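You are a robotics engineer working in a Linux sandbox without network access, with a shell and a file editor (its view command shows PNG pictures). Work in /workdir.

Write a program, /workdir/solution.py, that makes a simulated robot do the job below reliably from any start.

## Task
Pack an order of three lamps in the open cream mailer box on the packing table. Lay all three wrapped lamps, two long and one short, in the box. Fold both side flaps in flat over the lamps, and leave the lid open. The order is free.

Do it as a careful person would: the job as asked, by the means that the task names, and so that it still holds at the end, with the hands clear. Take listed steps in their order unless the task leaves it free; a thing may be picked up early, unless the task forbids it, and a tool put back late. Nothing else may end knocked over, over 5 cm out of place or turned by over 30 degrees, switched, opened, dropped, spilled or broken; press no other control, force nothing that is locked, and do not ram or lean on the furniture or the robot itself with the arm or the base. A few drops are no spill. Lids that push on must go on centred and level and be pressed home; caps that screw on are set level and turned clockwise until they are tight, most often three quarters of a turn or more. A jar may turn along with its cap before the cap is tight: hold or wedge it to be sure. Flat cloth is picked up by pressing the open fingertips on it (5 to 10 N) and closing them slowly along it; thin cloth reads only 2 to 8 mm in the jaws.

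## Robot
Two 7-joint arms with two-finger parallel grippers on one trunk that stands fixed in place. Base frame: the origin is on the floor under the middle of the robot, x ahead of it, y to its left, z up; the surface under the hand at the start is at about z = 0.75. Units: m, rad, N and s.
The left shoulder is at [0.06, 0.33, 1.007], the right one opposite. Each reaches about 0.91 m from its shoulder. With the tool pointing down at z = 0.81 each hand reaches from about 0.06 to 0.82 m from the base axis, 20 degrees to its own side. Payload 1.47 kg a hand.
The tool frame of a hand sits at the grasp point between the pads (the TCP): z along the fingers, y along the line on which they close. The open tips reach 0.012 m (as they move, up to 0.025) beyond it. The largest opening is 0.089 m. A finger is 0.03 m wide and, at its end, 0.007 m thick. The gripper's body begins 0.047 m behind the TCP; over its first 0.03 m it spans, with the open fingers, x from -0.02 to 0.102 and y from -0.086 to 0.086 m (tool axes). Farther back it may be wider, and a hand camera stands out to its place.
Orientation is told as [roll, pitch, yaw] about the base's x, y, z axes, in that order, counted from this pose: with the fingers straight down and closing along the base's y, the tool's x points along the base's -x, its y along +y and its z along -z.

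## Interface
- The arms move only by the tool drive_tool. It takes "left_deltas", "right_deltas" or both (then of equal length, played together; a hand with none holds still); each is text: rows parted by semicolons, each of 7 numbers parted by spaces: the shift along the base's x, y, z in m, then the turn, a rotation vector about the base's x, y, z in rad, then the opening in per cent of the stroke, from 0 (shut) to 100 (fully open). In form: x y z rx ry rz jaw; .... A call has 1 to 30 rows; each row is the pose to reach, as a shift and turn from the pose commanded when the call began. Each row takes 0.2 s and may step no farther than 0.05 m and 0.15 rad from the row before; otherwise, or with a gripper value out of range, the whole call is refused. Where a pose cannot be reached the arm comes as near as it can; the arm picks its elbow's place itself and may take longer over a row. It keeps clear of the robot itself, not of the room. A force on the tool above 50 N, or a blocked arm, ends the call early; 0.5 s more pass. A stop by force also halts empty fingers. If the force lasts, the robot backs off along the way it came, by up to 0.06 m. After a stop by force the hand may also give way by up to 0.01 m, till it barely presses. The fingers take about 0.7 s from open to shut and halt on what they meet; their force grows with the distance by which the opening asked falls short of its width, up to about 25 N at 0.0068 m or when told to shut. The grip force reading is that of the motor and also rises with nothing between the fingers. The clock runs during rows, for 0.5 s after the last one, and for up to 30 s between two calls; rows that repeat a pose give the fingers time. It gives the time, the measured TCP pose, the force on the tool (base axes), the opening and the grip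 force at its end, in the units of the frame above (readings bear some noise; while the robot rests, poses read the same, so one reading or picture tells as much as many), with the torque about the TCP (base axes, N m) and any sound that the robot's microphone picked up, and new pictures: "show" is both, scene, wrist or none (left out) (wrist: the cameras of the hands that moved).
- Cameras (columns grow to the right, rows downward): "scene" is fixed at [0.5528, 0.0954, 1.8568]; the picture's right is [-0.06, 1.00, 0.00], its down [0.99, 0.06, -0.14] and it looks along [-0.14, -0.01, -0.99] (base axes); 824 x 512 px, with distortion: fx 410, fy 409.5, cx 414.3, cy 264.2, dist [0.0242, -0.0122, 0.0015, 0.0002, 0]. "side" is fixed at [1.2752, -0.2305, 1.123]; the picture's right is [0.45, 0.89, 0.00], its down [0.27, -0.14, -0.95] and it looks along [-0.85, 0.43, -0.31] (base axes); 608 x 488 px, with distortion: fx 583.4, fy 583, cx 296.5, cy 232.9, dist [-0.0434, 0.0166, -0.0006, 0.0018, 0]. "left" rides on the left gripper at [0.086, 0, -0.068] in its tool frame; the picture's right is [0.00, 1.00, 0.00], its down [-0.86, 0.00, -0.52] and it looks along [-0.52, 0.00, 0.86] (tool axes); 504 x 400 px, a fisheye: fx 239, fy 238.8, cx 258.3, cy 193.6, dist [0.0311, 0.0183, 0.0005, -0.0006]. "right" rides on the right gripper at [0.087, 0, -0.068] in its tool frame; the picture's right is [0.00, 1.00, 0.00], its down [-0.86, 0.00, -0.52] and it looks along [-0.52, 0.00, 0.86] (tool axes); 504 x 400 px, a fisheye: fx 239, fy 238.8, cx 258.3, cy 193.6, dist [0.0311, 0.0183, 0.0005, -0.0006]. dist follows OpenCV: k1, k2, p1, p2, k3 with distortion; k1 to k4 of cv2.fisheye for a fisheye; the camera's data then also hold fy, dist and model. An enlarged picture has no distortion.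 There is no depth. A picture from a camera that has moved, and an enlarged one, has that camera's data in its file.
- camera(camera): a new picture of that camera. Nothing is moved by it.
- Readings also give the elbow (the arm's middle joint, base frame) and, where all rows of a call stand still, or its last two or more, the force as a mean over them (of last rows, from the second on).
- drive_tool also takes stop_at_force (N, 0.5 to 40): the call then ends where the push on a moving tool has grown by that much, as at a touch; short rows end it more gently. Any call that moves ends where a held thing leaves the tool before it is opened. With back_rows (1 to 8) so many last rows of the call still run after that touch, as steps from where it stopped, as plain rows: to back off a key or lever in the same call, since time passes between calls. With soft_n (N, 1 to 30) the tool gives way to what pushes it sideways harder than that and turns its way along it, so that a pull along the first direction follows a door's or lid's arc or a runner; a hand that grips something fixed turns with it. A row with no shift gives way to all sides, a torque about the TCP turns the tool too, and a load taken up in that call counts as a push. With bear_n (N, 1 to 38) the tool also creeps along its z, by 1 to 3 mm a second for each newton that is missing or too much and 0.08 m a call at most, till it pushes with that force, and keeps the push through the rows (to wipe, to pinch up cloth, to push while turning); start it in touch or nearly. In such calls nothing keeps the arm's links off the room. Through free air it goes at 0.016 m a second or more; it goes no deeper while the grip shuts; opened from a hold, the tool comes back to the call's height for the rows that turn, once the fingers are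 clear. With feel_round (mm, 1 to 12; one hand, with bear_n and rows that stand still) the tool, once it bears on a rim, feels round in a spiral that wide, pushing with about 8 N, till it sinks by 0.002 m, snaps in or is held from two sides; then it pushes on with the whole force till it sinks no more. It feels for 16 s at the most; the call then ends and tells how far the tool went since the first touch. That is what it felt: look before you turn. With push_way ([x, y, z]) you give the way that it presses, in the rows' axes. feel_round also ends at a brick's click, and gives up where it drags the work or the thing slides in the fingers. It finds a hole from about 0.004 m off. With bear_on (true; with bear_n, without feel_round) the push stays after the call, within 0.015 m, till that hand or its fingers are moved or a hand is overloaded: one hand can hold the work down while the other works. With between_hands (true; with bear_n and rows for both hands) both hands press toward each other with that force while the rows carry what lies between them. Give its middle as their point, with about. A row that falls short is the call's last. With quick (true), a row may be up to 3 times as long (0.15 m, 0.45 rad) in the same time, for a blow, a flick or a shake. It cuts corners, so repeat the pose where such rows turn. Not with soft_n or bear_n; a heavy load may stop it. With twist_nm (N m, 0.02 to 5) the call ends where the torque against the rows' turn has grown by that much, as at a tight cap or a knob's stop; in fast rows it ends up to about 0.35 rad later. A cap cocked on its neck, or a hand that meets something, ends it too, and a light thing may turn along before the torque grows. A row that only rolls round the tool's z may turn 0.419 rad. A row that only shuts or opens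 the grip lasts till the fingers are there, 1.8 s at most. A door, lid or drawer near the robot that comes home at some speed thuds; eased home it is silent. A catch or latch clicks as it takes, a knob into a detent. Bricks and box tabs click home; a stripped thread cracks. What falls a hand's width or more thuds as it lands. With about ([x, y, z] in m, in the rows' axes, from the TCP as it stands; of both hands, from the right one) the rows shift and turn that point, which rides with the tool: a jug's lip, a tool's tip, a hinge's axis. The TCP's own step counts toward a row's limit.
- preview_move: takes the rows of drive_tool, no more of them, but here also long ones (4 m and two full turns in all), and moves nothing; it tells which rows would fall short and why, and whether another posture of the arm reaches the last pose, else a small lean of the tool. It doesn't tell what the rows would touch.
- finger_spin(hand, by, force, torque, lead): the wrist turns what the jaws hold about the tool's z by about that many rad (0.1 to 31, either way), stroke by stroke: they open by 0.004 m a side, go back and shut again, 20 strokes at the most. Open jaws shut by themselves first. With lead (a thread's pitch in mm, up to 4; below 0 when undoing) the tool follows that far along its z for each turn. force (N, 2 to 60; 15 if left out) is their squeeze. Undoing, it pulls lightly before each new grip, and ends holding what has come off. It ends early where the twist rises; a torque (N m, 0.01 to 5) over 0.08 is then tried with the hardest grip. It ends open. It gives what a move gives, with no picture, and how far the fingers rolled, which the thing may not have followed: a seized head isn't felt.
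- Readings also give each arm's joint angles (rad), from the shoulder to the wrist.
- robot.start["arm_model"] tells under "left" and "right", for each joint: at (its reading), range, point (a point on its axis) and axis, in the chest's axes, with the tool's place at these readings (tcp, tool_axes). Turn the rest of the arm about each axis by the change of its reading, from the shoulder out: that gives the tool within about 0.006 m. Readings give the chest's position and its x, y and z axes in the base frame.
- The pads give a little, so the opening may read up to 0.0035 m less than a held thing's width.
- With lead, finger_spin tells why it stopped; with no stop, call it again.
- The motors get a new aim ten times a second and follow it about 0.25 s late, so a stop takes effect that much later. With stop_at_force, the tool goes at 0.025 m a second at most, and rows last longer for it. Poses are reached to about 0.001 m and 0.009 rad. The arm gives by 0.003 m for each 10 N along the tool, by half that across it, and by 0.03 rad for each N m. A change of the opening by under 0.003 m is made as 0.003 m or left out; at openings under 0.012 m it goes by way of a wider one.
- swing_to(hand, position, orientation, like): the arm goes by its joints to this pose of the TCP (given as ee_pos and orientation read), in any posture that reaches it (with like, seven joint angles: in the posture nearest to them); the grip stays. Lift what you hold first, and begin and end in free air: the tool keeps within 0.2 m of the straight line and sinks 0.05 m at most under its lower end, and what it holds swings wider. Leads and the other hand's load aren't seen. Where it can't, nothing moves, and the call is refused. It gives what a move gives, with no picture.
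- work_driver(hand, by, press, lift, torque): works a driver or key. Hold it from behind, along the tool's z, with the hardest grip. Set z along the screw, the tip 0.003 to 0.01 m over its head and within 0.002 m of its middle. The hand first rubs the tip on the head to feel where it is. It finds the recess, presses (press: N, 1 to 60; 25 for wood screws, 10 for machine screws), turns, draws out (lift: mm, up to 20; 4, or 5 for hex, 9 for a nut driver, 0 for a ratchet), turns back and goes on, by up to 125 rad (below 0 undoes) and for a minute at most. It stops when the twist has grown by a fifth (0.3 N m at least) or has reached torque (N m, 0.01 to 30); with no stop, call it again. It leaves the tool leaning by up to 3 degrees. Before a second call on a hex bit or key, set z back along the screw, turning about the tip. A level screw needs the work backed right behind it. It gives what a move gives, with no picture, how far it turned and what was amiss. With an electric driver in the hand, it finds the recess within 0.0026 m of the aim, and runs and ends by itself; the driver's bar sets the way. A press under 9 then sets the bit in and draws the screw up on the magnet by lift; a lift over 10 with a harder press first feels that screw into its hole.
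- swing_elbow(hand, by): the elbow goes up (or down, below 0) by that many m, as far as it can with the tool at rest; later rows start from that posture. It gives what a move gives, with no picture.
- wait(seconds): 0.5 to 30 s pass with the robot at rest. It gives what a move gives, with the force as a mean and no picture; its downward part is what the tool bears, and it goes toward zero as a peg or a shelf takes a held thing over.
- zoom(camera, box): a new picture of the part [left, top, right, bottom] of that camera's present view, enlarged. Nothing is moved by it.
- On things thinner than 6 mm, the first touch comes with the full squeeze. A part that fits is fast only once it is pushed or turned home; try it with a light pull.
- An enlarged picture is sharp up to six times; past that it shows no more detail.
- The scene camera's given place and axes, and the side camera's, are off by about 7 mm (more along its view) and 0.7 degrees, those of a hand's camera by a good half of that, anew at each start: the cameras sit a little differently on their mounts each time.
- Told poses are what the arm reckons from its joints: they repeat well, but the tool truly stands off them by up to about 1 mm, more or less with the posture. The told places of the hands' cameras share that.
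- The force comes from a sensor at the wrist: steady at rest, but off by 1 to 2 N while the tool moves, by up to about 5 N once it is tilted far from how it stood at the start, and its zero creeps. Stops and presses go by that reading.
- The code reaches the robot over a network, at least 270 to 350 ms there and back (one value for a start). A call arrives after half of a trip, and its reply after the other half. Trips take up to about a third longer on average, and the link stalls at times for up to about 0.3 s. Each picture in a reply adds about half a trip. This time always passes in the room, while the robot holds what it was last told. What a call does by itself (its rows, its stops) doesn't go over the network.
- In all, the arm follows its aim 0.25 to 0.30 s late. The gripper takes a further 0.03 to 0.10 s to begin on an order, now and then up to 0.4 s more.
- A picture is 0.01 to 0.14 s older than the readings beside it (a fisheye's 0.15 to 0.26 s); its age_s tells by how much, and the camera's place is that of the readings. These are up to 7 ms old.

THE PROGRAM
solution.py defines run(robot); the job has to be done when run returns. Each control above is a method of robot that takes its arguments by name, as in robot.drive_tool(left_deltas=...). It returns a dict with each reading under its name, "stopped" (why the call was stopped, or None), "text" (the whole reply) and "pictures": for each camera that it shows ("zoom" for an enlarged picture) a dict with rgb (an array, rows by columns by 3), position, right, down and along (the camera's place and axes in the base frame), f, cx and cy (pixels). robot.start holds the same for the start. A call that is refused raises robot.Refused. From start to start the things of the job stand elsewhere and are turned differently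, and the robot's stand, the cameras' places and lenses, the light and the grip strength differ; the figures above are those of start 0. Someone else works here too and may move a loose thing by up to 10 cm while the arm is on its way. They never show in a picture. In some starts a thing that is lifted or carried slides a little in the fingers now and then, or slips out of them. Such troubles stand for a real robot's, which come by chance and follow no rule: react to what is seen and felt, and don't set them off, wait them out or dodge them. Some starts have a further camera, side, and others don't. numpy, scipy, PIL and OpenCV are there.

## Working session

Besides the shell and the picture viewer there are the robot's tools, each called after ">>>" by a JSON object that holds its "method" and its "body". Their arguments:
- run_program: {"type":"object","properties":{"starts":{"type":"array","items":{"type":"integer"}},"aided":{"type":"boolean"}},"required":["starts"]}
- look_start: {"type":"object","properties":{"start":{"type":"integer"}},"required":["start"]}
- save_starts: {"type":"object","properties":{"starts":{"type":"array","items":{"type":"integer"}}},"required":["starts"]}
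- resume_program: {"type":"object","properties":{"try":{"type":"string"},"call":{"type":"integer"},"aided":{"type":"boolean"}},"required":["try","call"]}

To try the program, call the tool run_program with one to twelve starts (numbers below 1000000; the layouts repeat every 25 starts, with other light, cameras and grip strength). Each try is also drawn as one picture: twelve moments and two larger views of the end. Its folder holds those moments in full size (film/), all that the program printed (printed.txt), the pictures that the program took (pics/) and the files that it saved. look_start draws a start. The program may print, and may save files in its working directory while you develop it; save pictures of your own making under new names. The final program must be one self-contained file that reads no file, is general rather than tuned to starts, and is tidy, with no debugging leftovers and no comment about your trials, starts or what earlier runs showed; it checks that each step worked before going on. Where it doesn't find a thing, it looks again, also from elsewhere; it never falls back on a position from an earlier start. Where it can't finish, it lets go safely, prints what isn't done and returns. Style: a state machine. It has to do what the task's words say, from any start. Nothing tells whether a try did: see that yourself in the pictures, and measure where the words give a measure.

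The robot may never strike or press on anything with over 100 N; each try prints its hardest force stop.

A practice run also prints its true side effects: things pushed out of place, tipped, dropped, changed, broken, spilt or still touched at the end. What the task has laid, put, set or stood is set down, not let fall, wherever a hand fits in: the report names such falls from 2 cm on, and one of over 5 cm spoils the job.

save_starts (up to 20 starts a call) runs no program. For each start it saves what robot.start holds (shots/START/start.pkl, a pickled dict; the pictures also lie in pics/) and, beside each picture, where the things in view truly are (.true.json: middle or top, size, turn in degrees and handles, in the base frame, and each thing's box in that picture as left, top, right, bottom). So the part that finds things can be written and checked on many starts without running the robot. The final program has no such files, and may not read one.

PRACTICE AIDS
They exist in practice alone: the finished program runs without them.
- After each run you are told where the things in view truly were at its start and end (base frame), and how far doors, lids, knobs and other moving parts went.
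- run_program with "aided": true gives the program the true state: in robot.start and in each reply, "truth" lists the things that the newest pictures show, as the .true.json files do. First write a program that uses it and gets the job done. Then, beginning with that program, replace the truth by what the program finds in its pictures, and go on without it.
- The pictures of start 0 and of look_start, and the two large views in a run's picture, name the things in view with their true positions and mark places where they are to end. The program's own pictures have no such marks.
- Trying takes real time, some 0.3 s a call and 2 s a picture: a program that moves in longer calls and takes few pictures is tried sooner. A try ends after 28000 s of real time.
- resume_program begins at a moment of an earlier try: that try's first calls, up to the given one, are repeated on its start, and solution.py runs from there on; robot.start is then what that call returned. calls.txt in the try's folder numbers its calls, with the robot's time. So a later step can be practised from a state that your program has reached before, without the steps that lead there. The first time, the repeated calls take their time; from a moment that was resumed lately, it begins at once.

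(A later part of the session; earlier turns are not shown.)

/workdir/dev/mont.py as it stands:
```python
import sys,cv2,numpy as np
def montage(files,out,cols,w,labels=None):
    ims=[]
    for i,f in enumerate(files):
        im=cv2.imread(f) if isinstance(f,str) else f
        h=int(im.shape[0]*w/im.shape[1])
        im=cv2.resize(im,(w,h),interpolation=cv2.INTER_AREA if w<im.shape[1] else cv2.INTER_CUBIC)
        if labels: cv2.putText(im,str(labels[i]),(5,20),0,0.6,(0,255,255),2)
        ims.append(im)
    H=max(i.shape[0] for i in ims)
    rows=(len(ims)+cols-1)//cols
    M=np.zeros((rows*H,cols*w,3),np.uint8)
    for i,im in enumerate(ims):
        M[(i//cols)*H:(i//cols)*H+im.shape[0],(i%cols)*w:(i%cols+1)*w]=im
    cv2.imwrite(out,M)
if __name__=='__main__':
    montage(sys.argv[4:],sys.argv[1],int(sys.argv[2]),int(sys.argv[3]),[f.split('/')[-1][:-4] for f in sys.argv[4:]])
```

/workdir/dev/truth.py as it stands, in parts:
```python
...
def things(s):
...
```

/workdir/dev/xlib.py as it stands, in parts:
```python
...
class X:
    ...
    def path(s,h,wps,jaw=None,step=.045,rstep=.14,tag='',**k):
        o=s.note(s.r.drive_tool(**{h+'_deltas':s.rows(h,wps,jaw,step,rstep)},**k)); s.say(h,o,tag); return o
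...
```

View /workdir/start0/pics/000_scene.png

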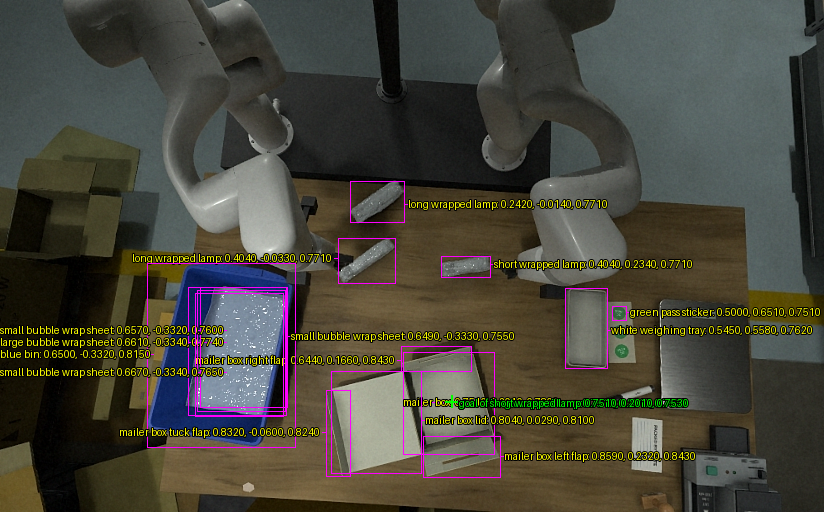

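```bash
cd /workdir; cat dev/plot.py; cat dev/xlib.py; python dev/truth.py | tail -22; ls runs/012_start4 runs/012_start4/pics runs/005_start2 runs/005_start2/pics
```

```text
import sys; sys.path.insert(0,'dev')
from truth import *
from mont import *
ims=[]
for s in range(25):
    T=things(s); x,y,th=boxpose(T); im=np.full((400,400,3),255,np.uint8)
    def rect(c,sz,a,col,off=(0,0)):
        R=np.array([[np.cos(a),-np.sin(a)],[np.sin(a),np.cos(a)]])
        P=(np.array([[1,1],[1,-1],[-1,-1],[-1,1]])*np.array(sz[:2])/2+off)@R.T+c[:2]
        cv2.polylines(im,[np.int32(np.c_[(0.55-P[:,1])*364,(1.15-P[:,0])*364])],True,col,1,cv2.LINE_AA)
    c=np.array([x,y]); rect(c,(.2,.182),th,(0,0,0)); rect(c,(.252,.17),th,(0,150,0)); rect(c,(.198,.188),th,(0,0,255),(0,.185))
    for L in T['lamps']: rect(np.array(L['centre']),L['size'],np.radians(L['yaw']),(200,0,200))
    b=T.get('blue bin') or (things(s+25).get('blue bin') if s<15 else None)
    if b: rect(np.array(b['centre']),b['size'],np.radians(b['yaw']),(255,0,0))
    for yy in(.33,-.33): rect(np.array([.06,yy]),(.1,.1),0,(100,100,100))
    cv2.putText(im,str(s),(5,20),0,.7,(0,0,0),2); im[0]=0; im[:,0]=0
    ims.append(im)
montage(ims,'dev/m.png',7,280)
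import numpy as np, pickle, cv2
from scipy.spatial.transform import Rotation as Rot
R0=np.diag([-1.,1,-1])
def rz(a): return Rot.from_rotvec([0,0,a]).as_matrix()
def rv(v): return Rot.from_rotvec(v).as_matrix()
def tool(yaw,pitch=0,roll=0):
    # yaw: direction of the tool's x (camera side); pitch raises the camera
    return rz(yaw)@rv([roll,0,0])@rv([0,-pitch,0])@np.diag([1.,-1,-1])
class X:
    def __init__(s,robot):
        s.r=robot; s.last=robot.start; s.jaw={h:min(100,robot.start[h+'_grip_width']/0.0887*100) for h in('left','right')}; s.T={}; s.lamps={}; s.note(robot.start); s.n=0
    def note(s,o):
        if 'left_ee_pos' in o or 'right_ee_pos' in o: s.last={**s.last,**o}
        tr=o.get('truth')
        if tr:
            if isinstance(tr,dict): tr=tr.get('things',tr)
            for t in tr:
                if 'lamp' in t['name']: s.lamps[round(max(t['size']),3)]=t
                elif 'top' in t: pass
                else: s.T[t['name']]=t
        return o
    def box(s):
        a=np.array(s.T['mailer box right flap']['pivot']);b=np.array(s.T['mailer box left flap']['pivot'])
        c=(a+b)/2;d=a-b
        return np.array([c[0],c[1],.75]),np.arctan2(d[1],d[0])
    def pose(s,h):
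        return np.array(s.last[h+'_ee_pos']),Rot.from_euler('xyz',s.last[h+'_orientation']).as_matrix()@R0
    def rows(s,h,wps,jaw=None,step=.045,rstep=.14):
        p0,Q0=s.pose(h); p,Q=p0,Q0; out=[]
        if jaw is not None: s.jaw[h]=jaw
        for (p1,Q1) in wps:
            p1=p if p1 is None else np.array(p1,float); Q1=Q if Q1 is None else Q1
            w=Rot.from_matrix(Q1@Q.T).as_rotvec()
            n=max(1,int(np.ceil(max(np.linalg.norm(p1-p)/step,np.linalg.norm(w)/rstep))))
            for i in range(1,n+1):
                out.append(np.r_[p+(p1-p)*i/n-p0,Rot.from_matrix(rv(w*i/n)@Q@Q0.T).as_rotvec(),s.jaw[h]])
            p,Q=p1,Q1
        return ';'.join(' '.join('%.5f'%v for v in r) for r in out)
    def path(s,h,wps,jaw=None,step=.045,rstep=.14,tag='',**k):
        o=s.note(s.r.drive_tool(**{h+'_deltas':s.rows(h,wps,jaw,step,rstep)},**k)); s.say(h,o,tag); return o
    def move(s,h,p=None,Q=None,**k): return s.path(h,[(p,Q)],**k)
    def swing(s,h,p,Q,tag='swing',**k):
        o=s.note(s.r.swing_to(hand=h,position=[float(v) for v in p],orientation=Rot.from_matrix(Q@R0).as_euler('xyz').tolist(),**k)); s.say(h,o,tag); return o
    def say(s,h,o,tag):
        print(tag,h[0],'t%.1f'%o['clock'],o[h+'_ee_pos'],'F',o[h+'_contact_force'],'w',o[h+'_grip_width'],o[h+'_finger_force'],o['stopped'] or '',o.get('heard',''))
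    def cam(s,c):
        return s.note(s.r.camera(camera=c))
    def zoomat(s,c,P,half):
        p=s.r.start['pictures'][c] if c in s.r.start.get('pictures',{}) else s.cam(c)['pictures'][c]
        d=np.array(P)-p['position']; z=d@p['along']; u=p['cx']+p['f']*(d@p['right'])/z; v=p['cy']+p['f']*(d@p['down'])/z; r=p['f']*half/z
        H,W=p['rgb'].shape[:2]
        return s.note(s.r.zoom(camera=c,box=[int(max(0,u-r)),int(max(0,v-r*.8)),int(min(W,u+r)),int(min(H,v+r*.8))]))
    def state(s,tag=''):
        c,th=s.box()
        print(tag,'box',c.round(4)[:2],round(np.degrees(th),1),'flaps R/L',s.T['mailer box right flap']['now'],s.T['mailer box left flap']['now'],'lid',s.T.get('mailer box lid',{}).get('now'),[ ((rz(-th)@(np.array(t['centre'])-c)).round(3).tolist(),round(t['yaw']-np.degrees(th)),t['tilt']) for t in s.lamps.values()])
class Kin:
    def __init__(s,start,h):
        m=start['arm_model'][h]; s.c=np.array(start['chest position']); A=np.array(start['chest axes']).T
        s.at=np.array(m['at']); s.lim=np.array(m['range']); s.P=np.array(m['point'])@A.T+s.c; s.A=np.array(m['axis'])@A.T; s.A/=np.linalg.norm(s.A,axis=1)[:,None]
        s.tcp=A@np.array(m['tcp'])+s.c; s.Q=A@np.array(m['tool_axes']).T; s.sg=s.A[0,2]
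    def fk(s,q):
        R=np.eye(3);t=np.zeros(3);P=[];A=[]
        for i in range(7):
            P.append(R@s.P[i]+t);A.append(R@s.A[i]); Ri=rv(s.A[i]*(q[i]-s.at[i])); t=t+R@(s.P[i]-Ri@s.P[i]); R=R@Ri
        return R@s.tcp+t,R@s.Q,np.array(P),np.array(A)
    def ik(s,p,Q):
        d=p-s.P[0]; az=np.arctan2(d[1],d[0]); yaw=np.arctan2(Q[1,0],Q[0,0])
        q=np.array([s.sg*az,.4,0,1.8,0,.9,s.sg*((az-yaw+np.pi)%(2*np.pi)-np.pi)])
        for it in range(60):
            p1,Q1,P,A=s.fk(q); e=np.r_[p-p1,.3*Rot.from_matrix(Q@Q1.T).as_rotvec()]
            if np.linalg.norm(e)<1e-4: break
            J=np.r_[np.cross(A,p1-P).T,.3*A.T]; J[:,2]=0
            dq=J.T@np.linalg.solve(J@J.T+1e-4*np.eye(6),e); q=q+dq*min(1,.4/np.abs(dq).max())
        return q,np.linalg.norm(e)
14 0.763 0.06 128.5 None bin None None dL 0.753 dR 0.804 None
15 0.703 0.074 -110.5 None bin None None dL 0.692 dR 0.759 None
16 0.726 0.061 171.4 None bin None None dL 0.718 dR 0.772 None
17 0.674 0.125 -68.3 -68.0 bin [0.649, -0.282, 0.815] -96.0 dL 0.647 dR 0.764 [0.545, 0.608, 0.762]
18 0.697 -0.032 24.3 24.0 bin [0.649, -0.332, 0.815] -96.0 dL 0.733 dR 0.703 None
19 0.796 0.095 127.7 128.0 bin [0.649, -0.382, 0.815] -96.0 dL 0.773 dR 0.850 [0.545, 0.508, 0.762]
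20 0.704 0.132 105.7 None bin None None dL 0.674 dR 0.793 None
21 0.751 0.136 -92.3 None bin [0.75, -0.282, 0.815] -96.0 dL 0.718 dR 0.833 None
22 0.704 -0.004 21.2 21.0 bin None None dL 0.725 dR 0.722 None
23 0.752 0.12 -101.0 None bin None None dL 0.723 dR 0.825 None
24 0.767 0.128 -7.8 None bin [0.649, -0.282, 0.815] -96.0 dL 0.735 dR 0.843 None
floor None [0.19, 0.172] None
mailer box right flap [0.879, 0.116, 0.843] None None
mailer box left flap [0.656, 0.146, 0.843] None None
blue bin [0.649, -0.282, 0.815] [0.261, 0.395, 0.13] [0.75, 0.88]
white weighing tray [0.545, 0.508, 0.762] [0.1, 0.2, 0.025] [0.75, 0.775]
large bubble wrap sheet [0.661, -0.284, 0.774] None None
small bubble wrap sheet [0.667, -0.284, 0.765] None None
mailer box tuck flap [0.606, 0.251, 0.824] None None
mailer box [0.704, -0.004, 0.78] [0.2, 0.182, 0.06] [0.75, 0.81]
mailer box lid [0.64, 0.164, 0.81] None None
green pass sticker [0.5, 0.701, 0.751] [0.036, 0.036, 0.0] [0.75, 0.751]
runs/005_start2:
calls.txt
film
film.png
pics
printed.txt
solution.py

runs/005_start2/pics:
000_left.json
000_left.png
000_right.json
000_right.png
000_scene.json
000_scene.png
000_side.json
000_side.png
007_left.json
007_left.png
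013_left.json
013_left.png
014_left.json
014_left.png
019_left.json
019_left.png
025_left.json
025_left.png
027_left.json
027_left.png
030_left.json
030_left.png
032_left.json
032_left.png
033_left.json
033_left.png
034_left.json
034_left.png
035_left.json
035_left.png
038_left.json
038_left.png
042_left.json
042_left.png
049_left.json
049_left.png
050_left.json
050_left.png
055_left.json
055_left.png
056_left.json
056_left.png
056_scene.json
056_scene.png
058_left.json
058_left.png
058_scene.json
058_scene.png

runs/012_start4:
calls.txt
data.pkl
film
film.png
pics
printed.txt
solution.py

runs/012_start4/pics:
000_left.json
000_left.png
000_right.json
000_right.png
000_scene.json
000_scene.png
000_side.json
000_side.png
007_left.json
007_left.png
008_right.json
008_right.png
012_right.json
012_right.png
015_right.json
015_right.png
020_left.json
020_left.png
023_left.json
023_left.png
```

```bash
cd /workdir; python dev/plot.py; cp dev/m.png dev/layouts.png; python dev/mont.py dev/m1.png 4 480 runs/012_start{4,5,7,16}/pics/{000_left,000_right,007_left,008_right}.png
```

```text
(no output)
```

View /workdir/dev/layouts.png

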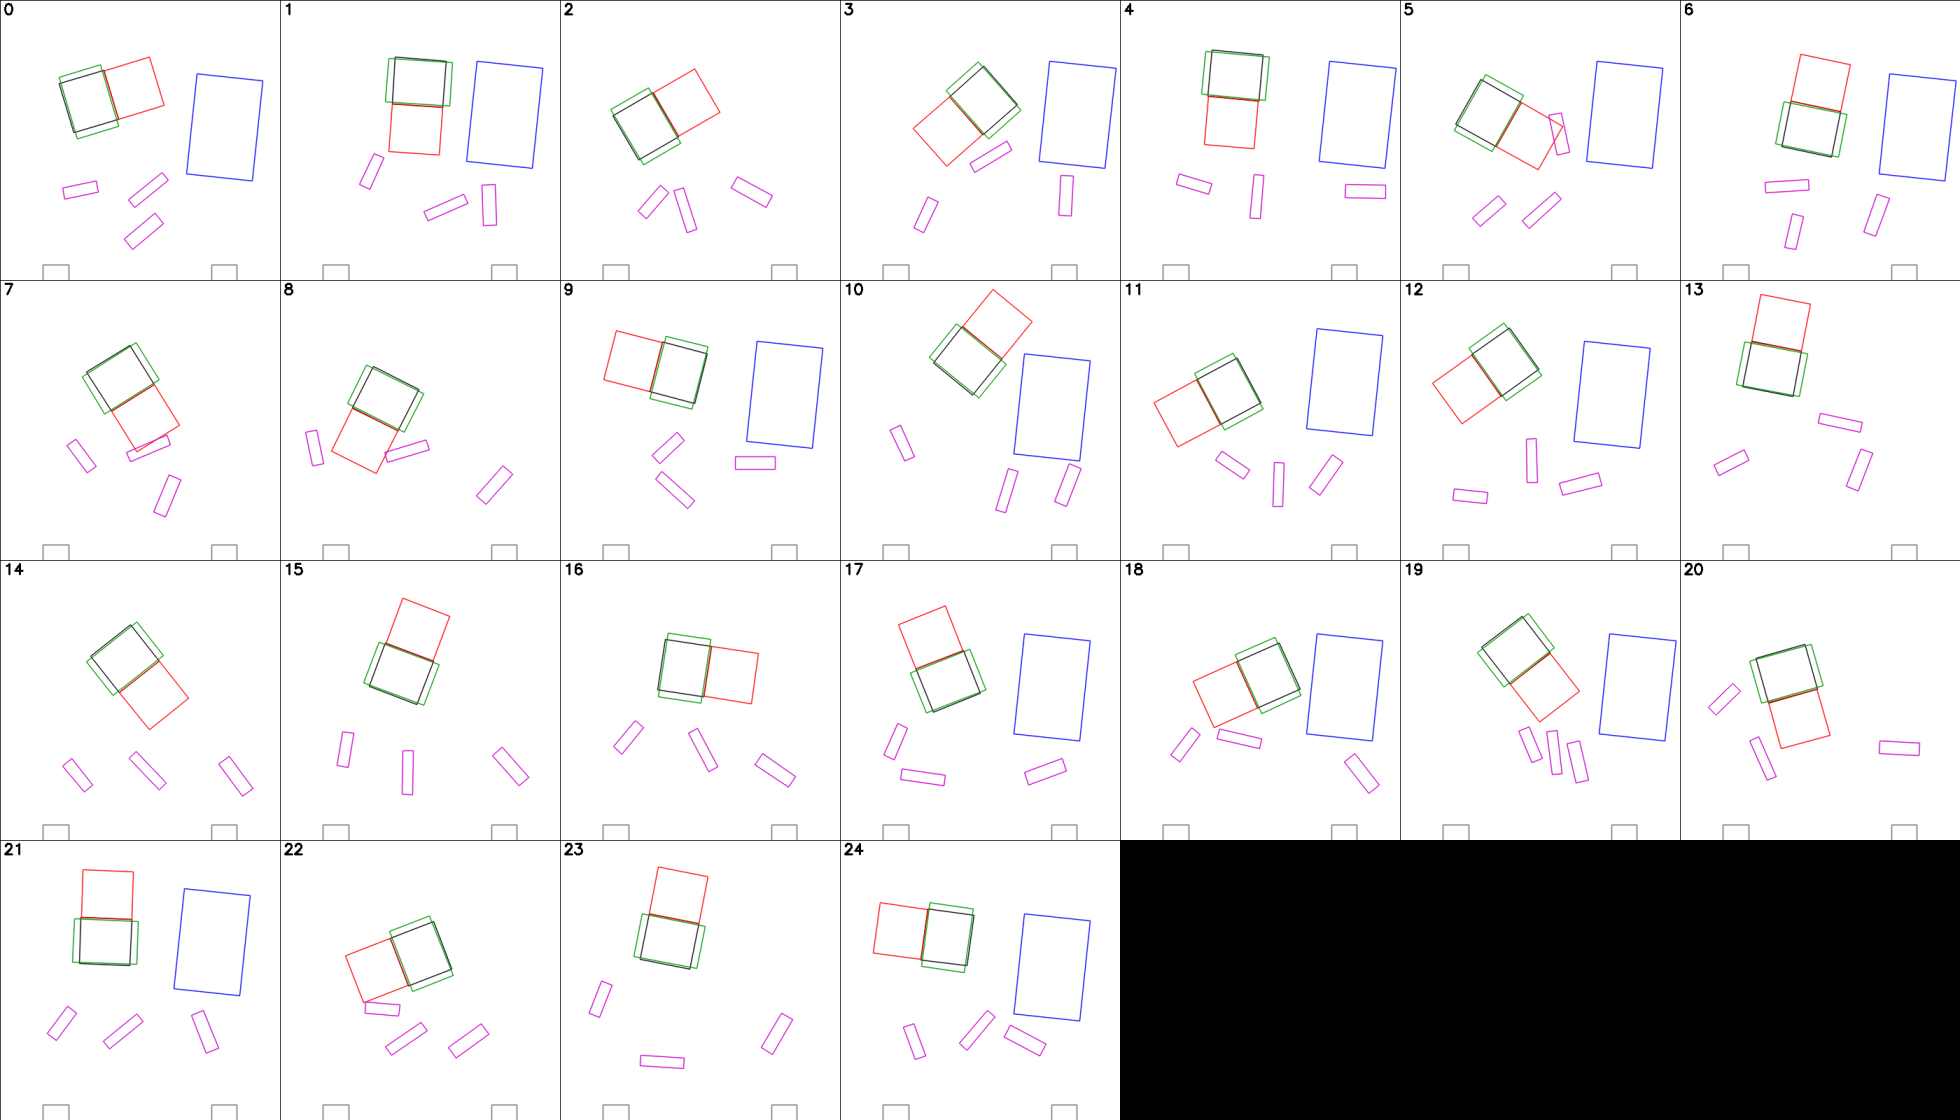

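View /workdir/dev/m1.png

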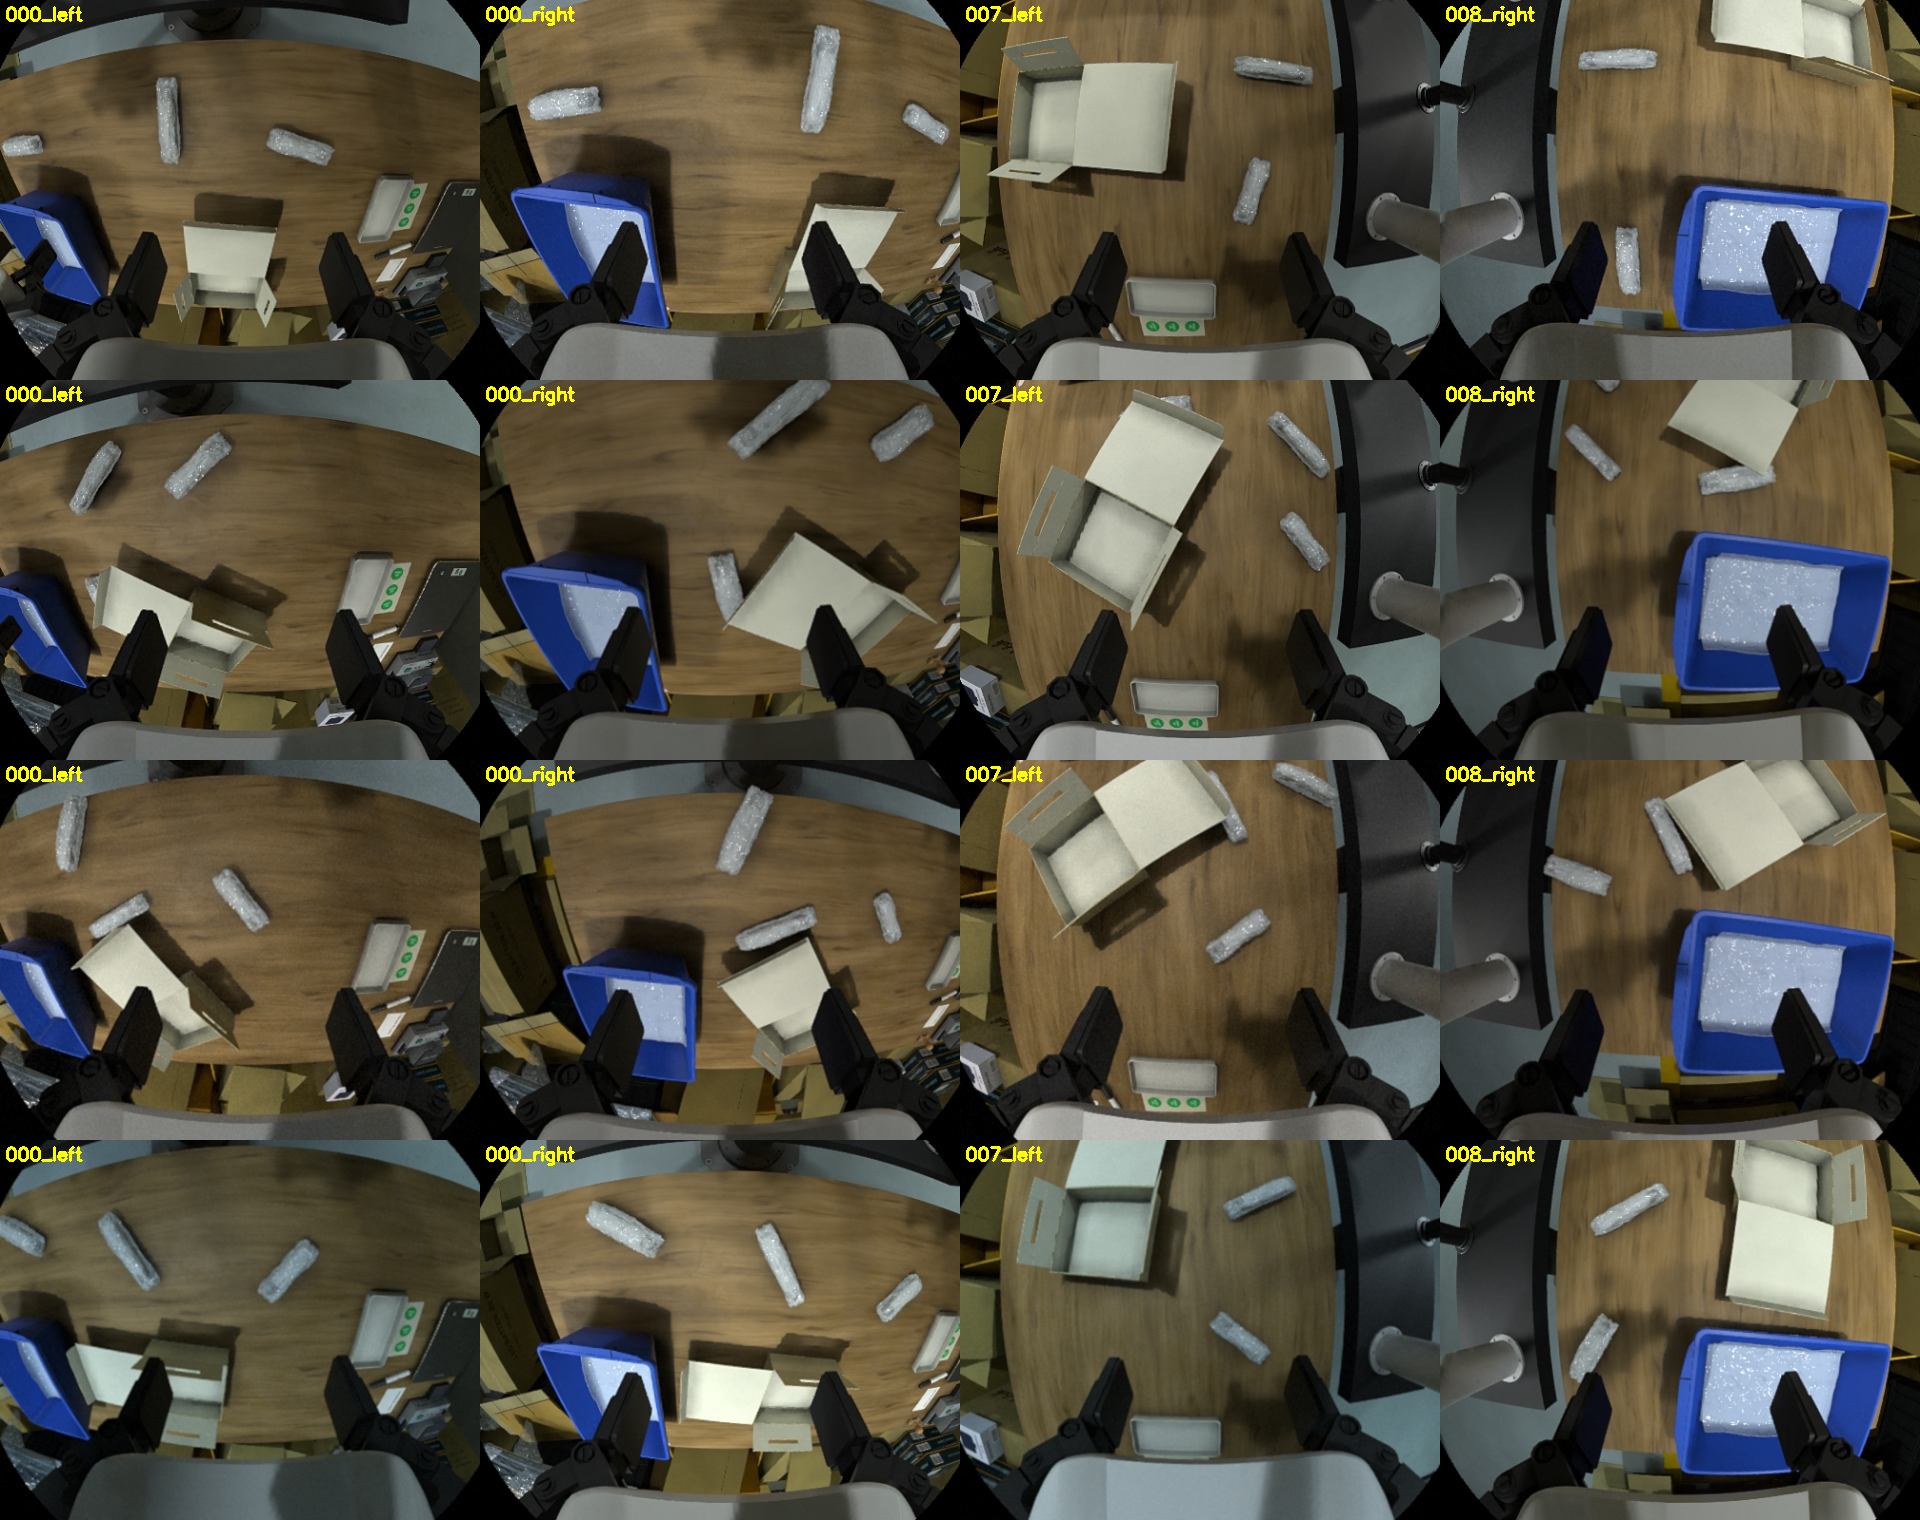

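```bash
cd /workdir; cat > dev/hue.py <<'E'
import sys,cv2,numpy as np
sys.path.insert(0,'dev')
from mont import *
ims=[];hs=[]
for f in sys.argv[1:]:
    im=cv2.imread(f); b=cv2.GaussianBlur(im.astype(np.float32),(0,0),1.0); h=np.log((b[...,0]+1)/(b[...,2]+1))
    ims.append(im); hs.append(cv2.applyColorMap(np.uint8(np.clip((h+.35)/.55,0,1)*255),cv2.COLORMAP_TURBO))
montage(ims+hs,'dev/m.png',len(ims),440)
E
python dev/hue.py runs/005_start2/pics/{013,030,042,055}_left.png; python - <<'E'
import sys; sys.path.insert(0,'/workdir/dev')
from truth import *
print({tuple(tuple(l['size']) for l in things(s)['lamps']) for s in range(40)})
E
```

```text
{((0.04, 0.171, 0.042), (0.051, 0.158, 0.042), (0.044, 0.134, 0.042))}
```

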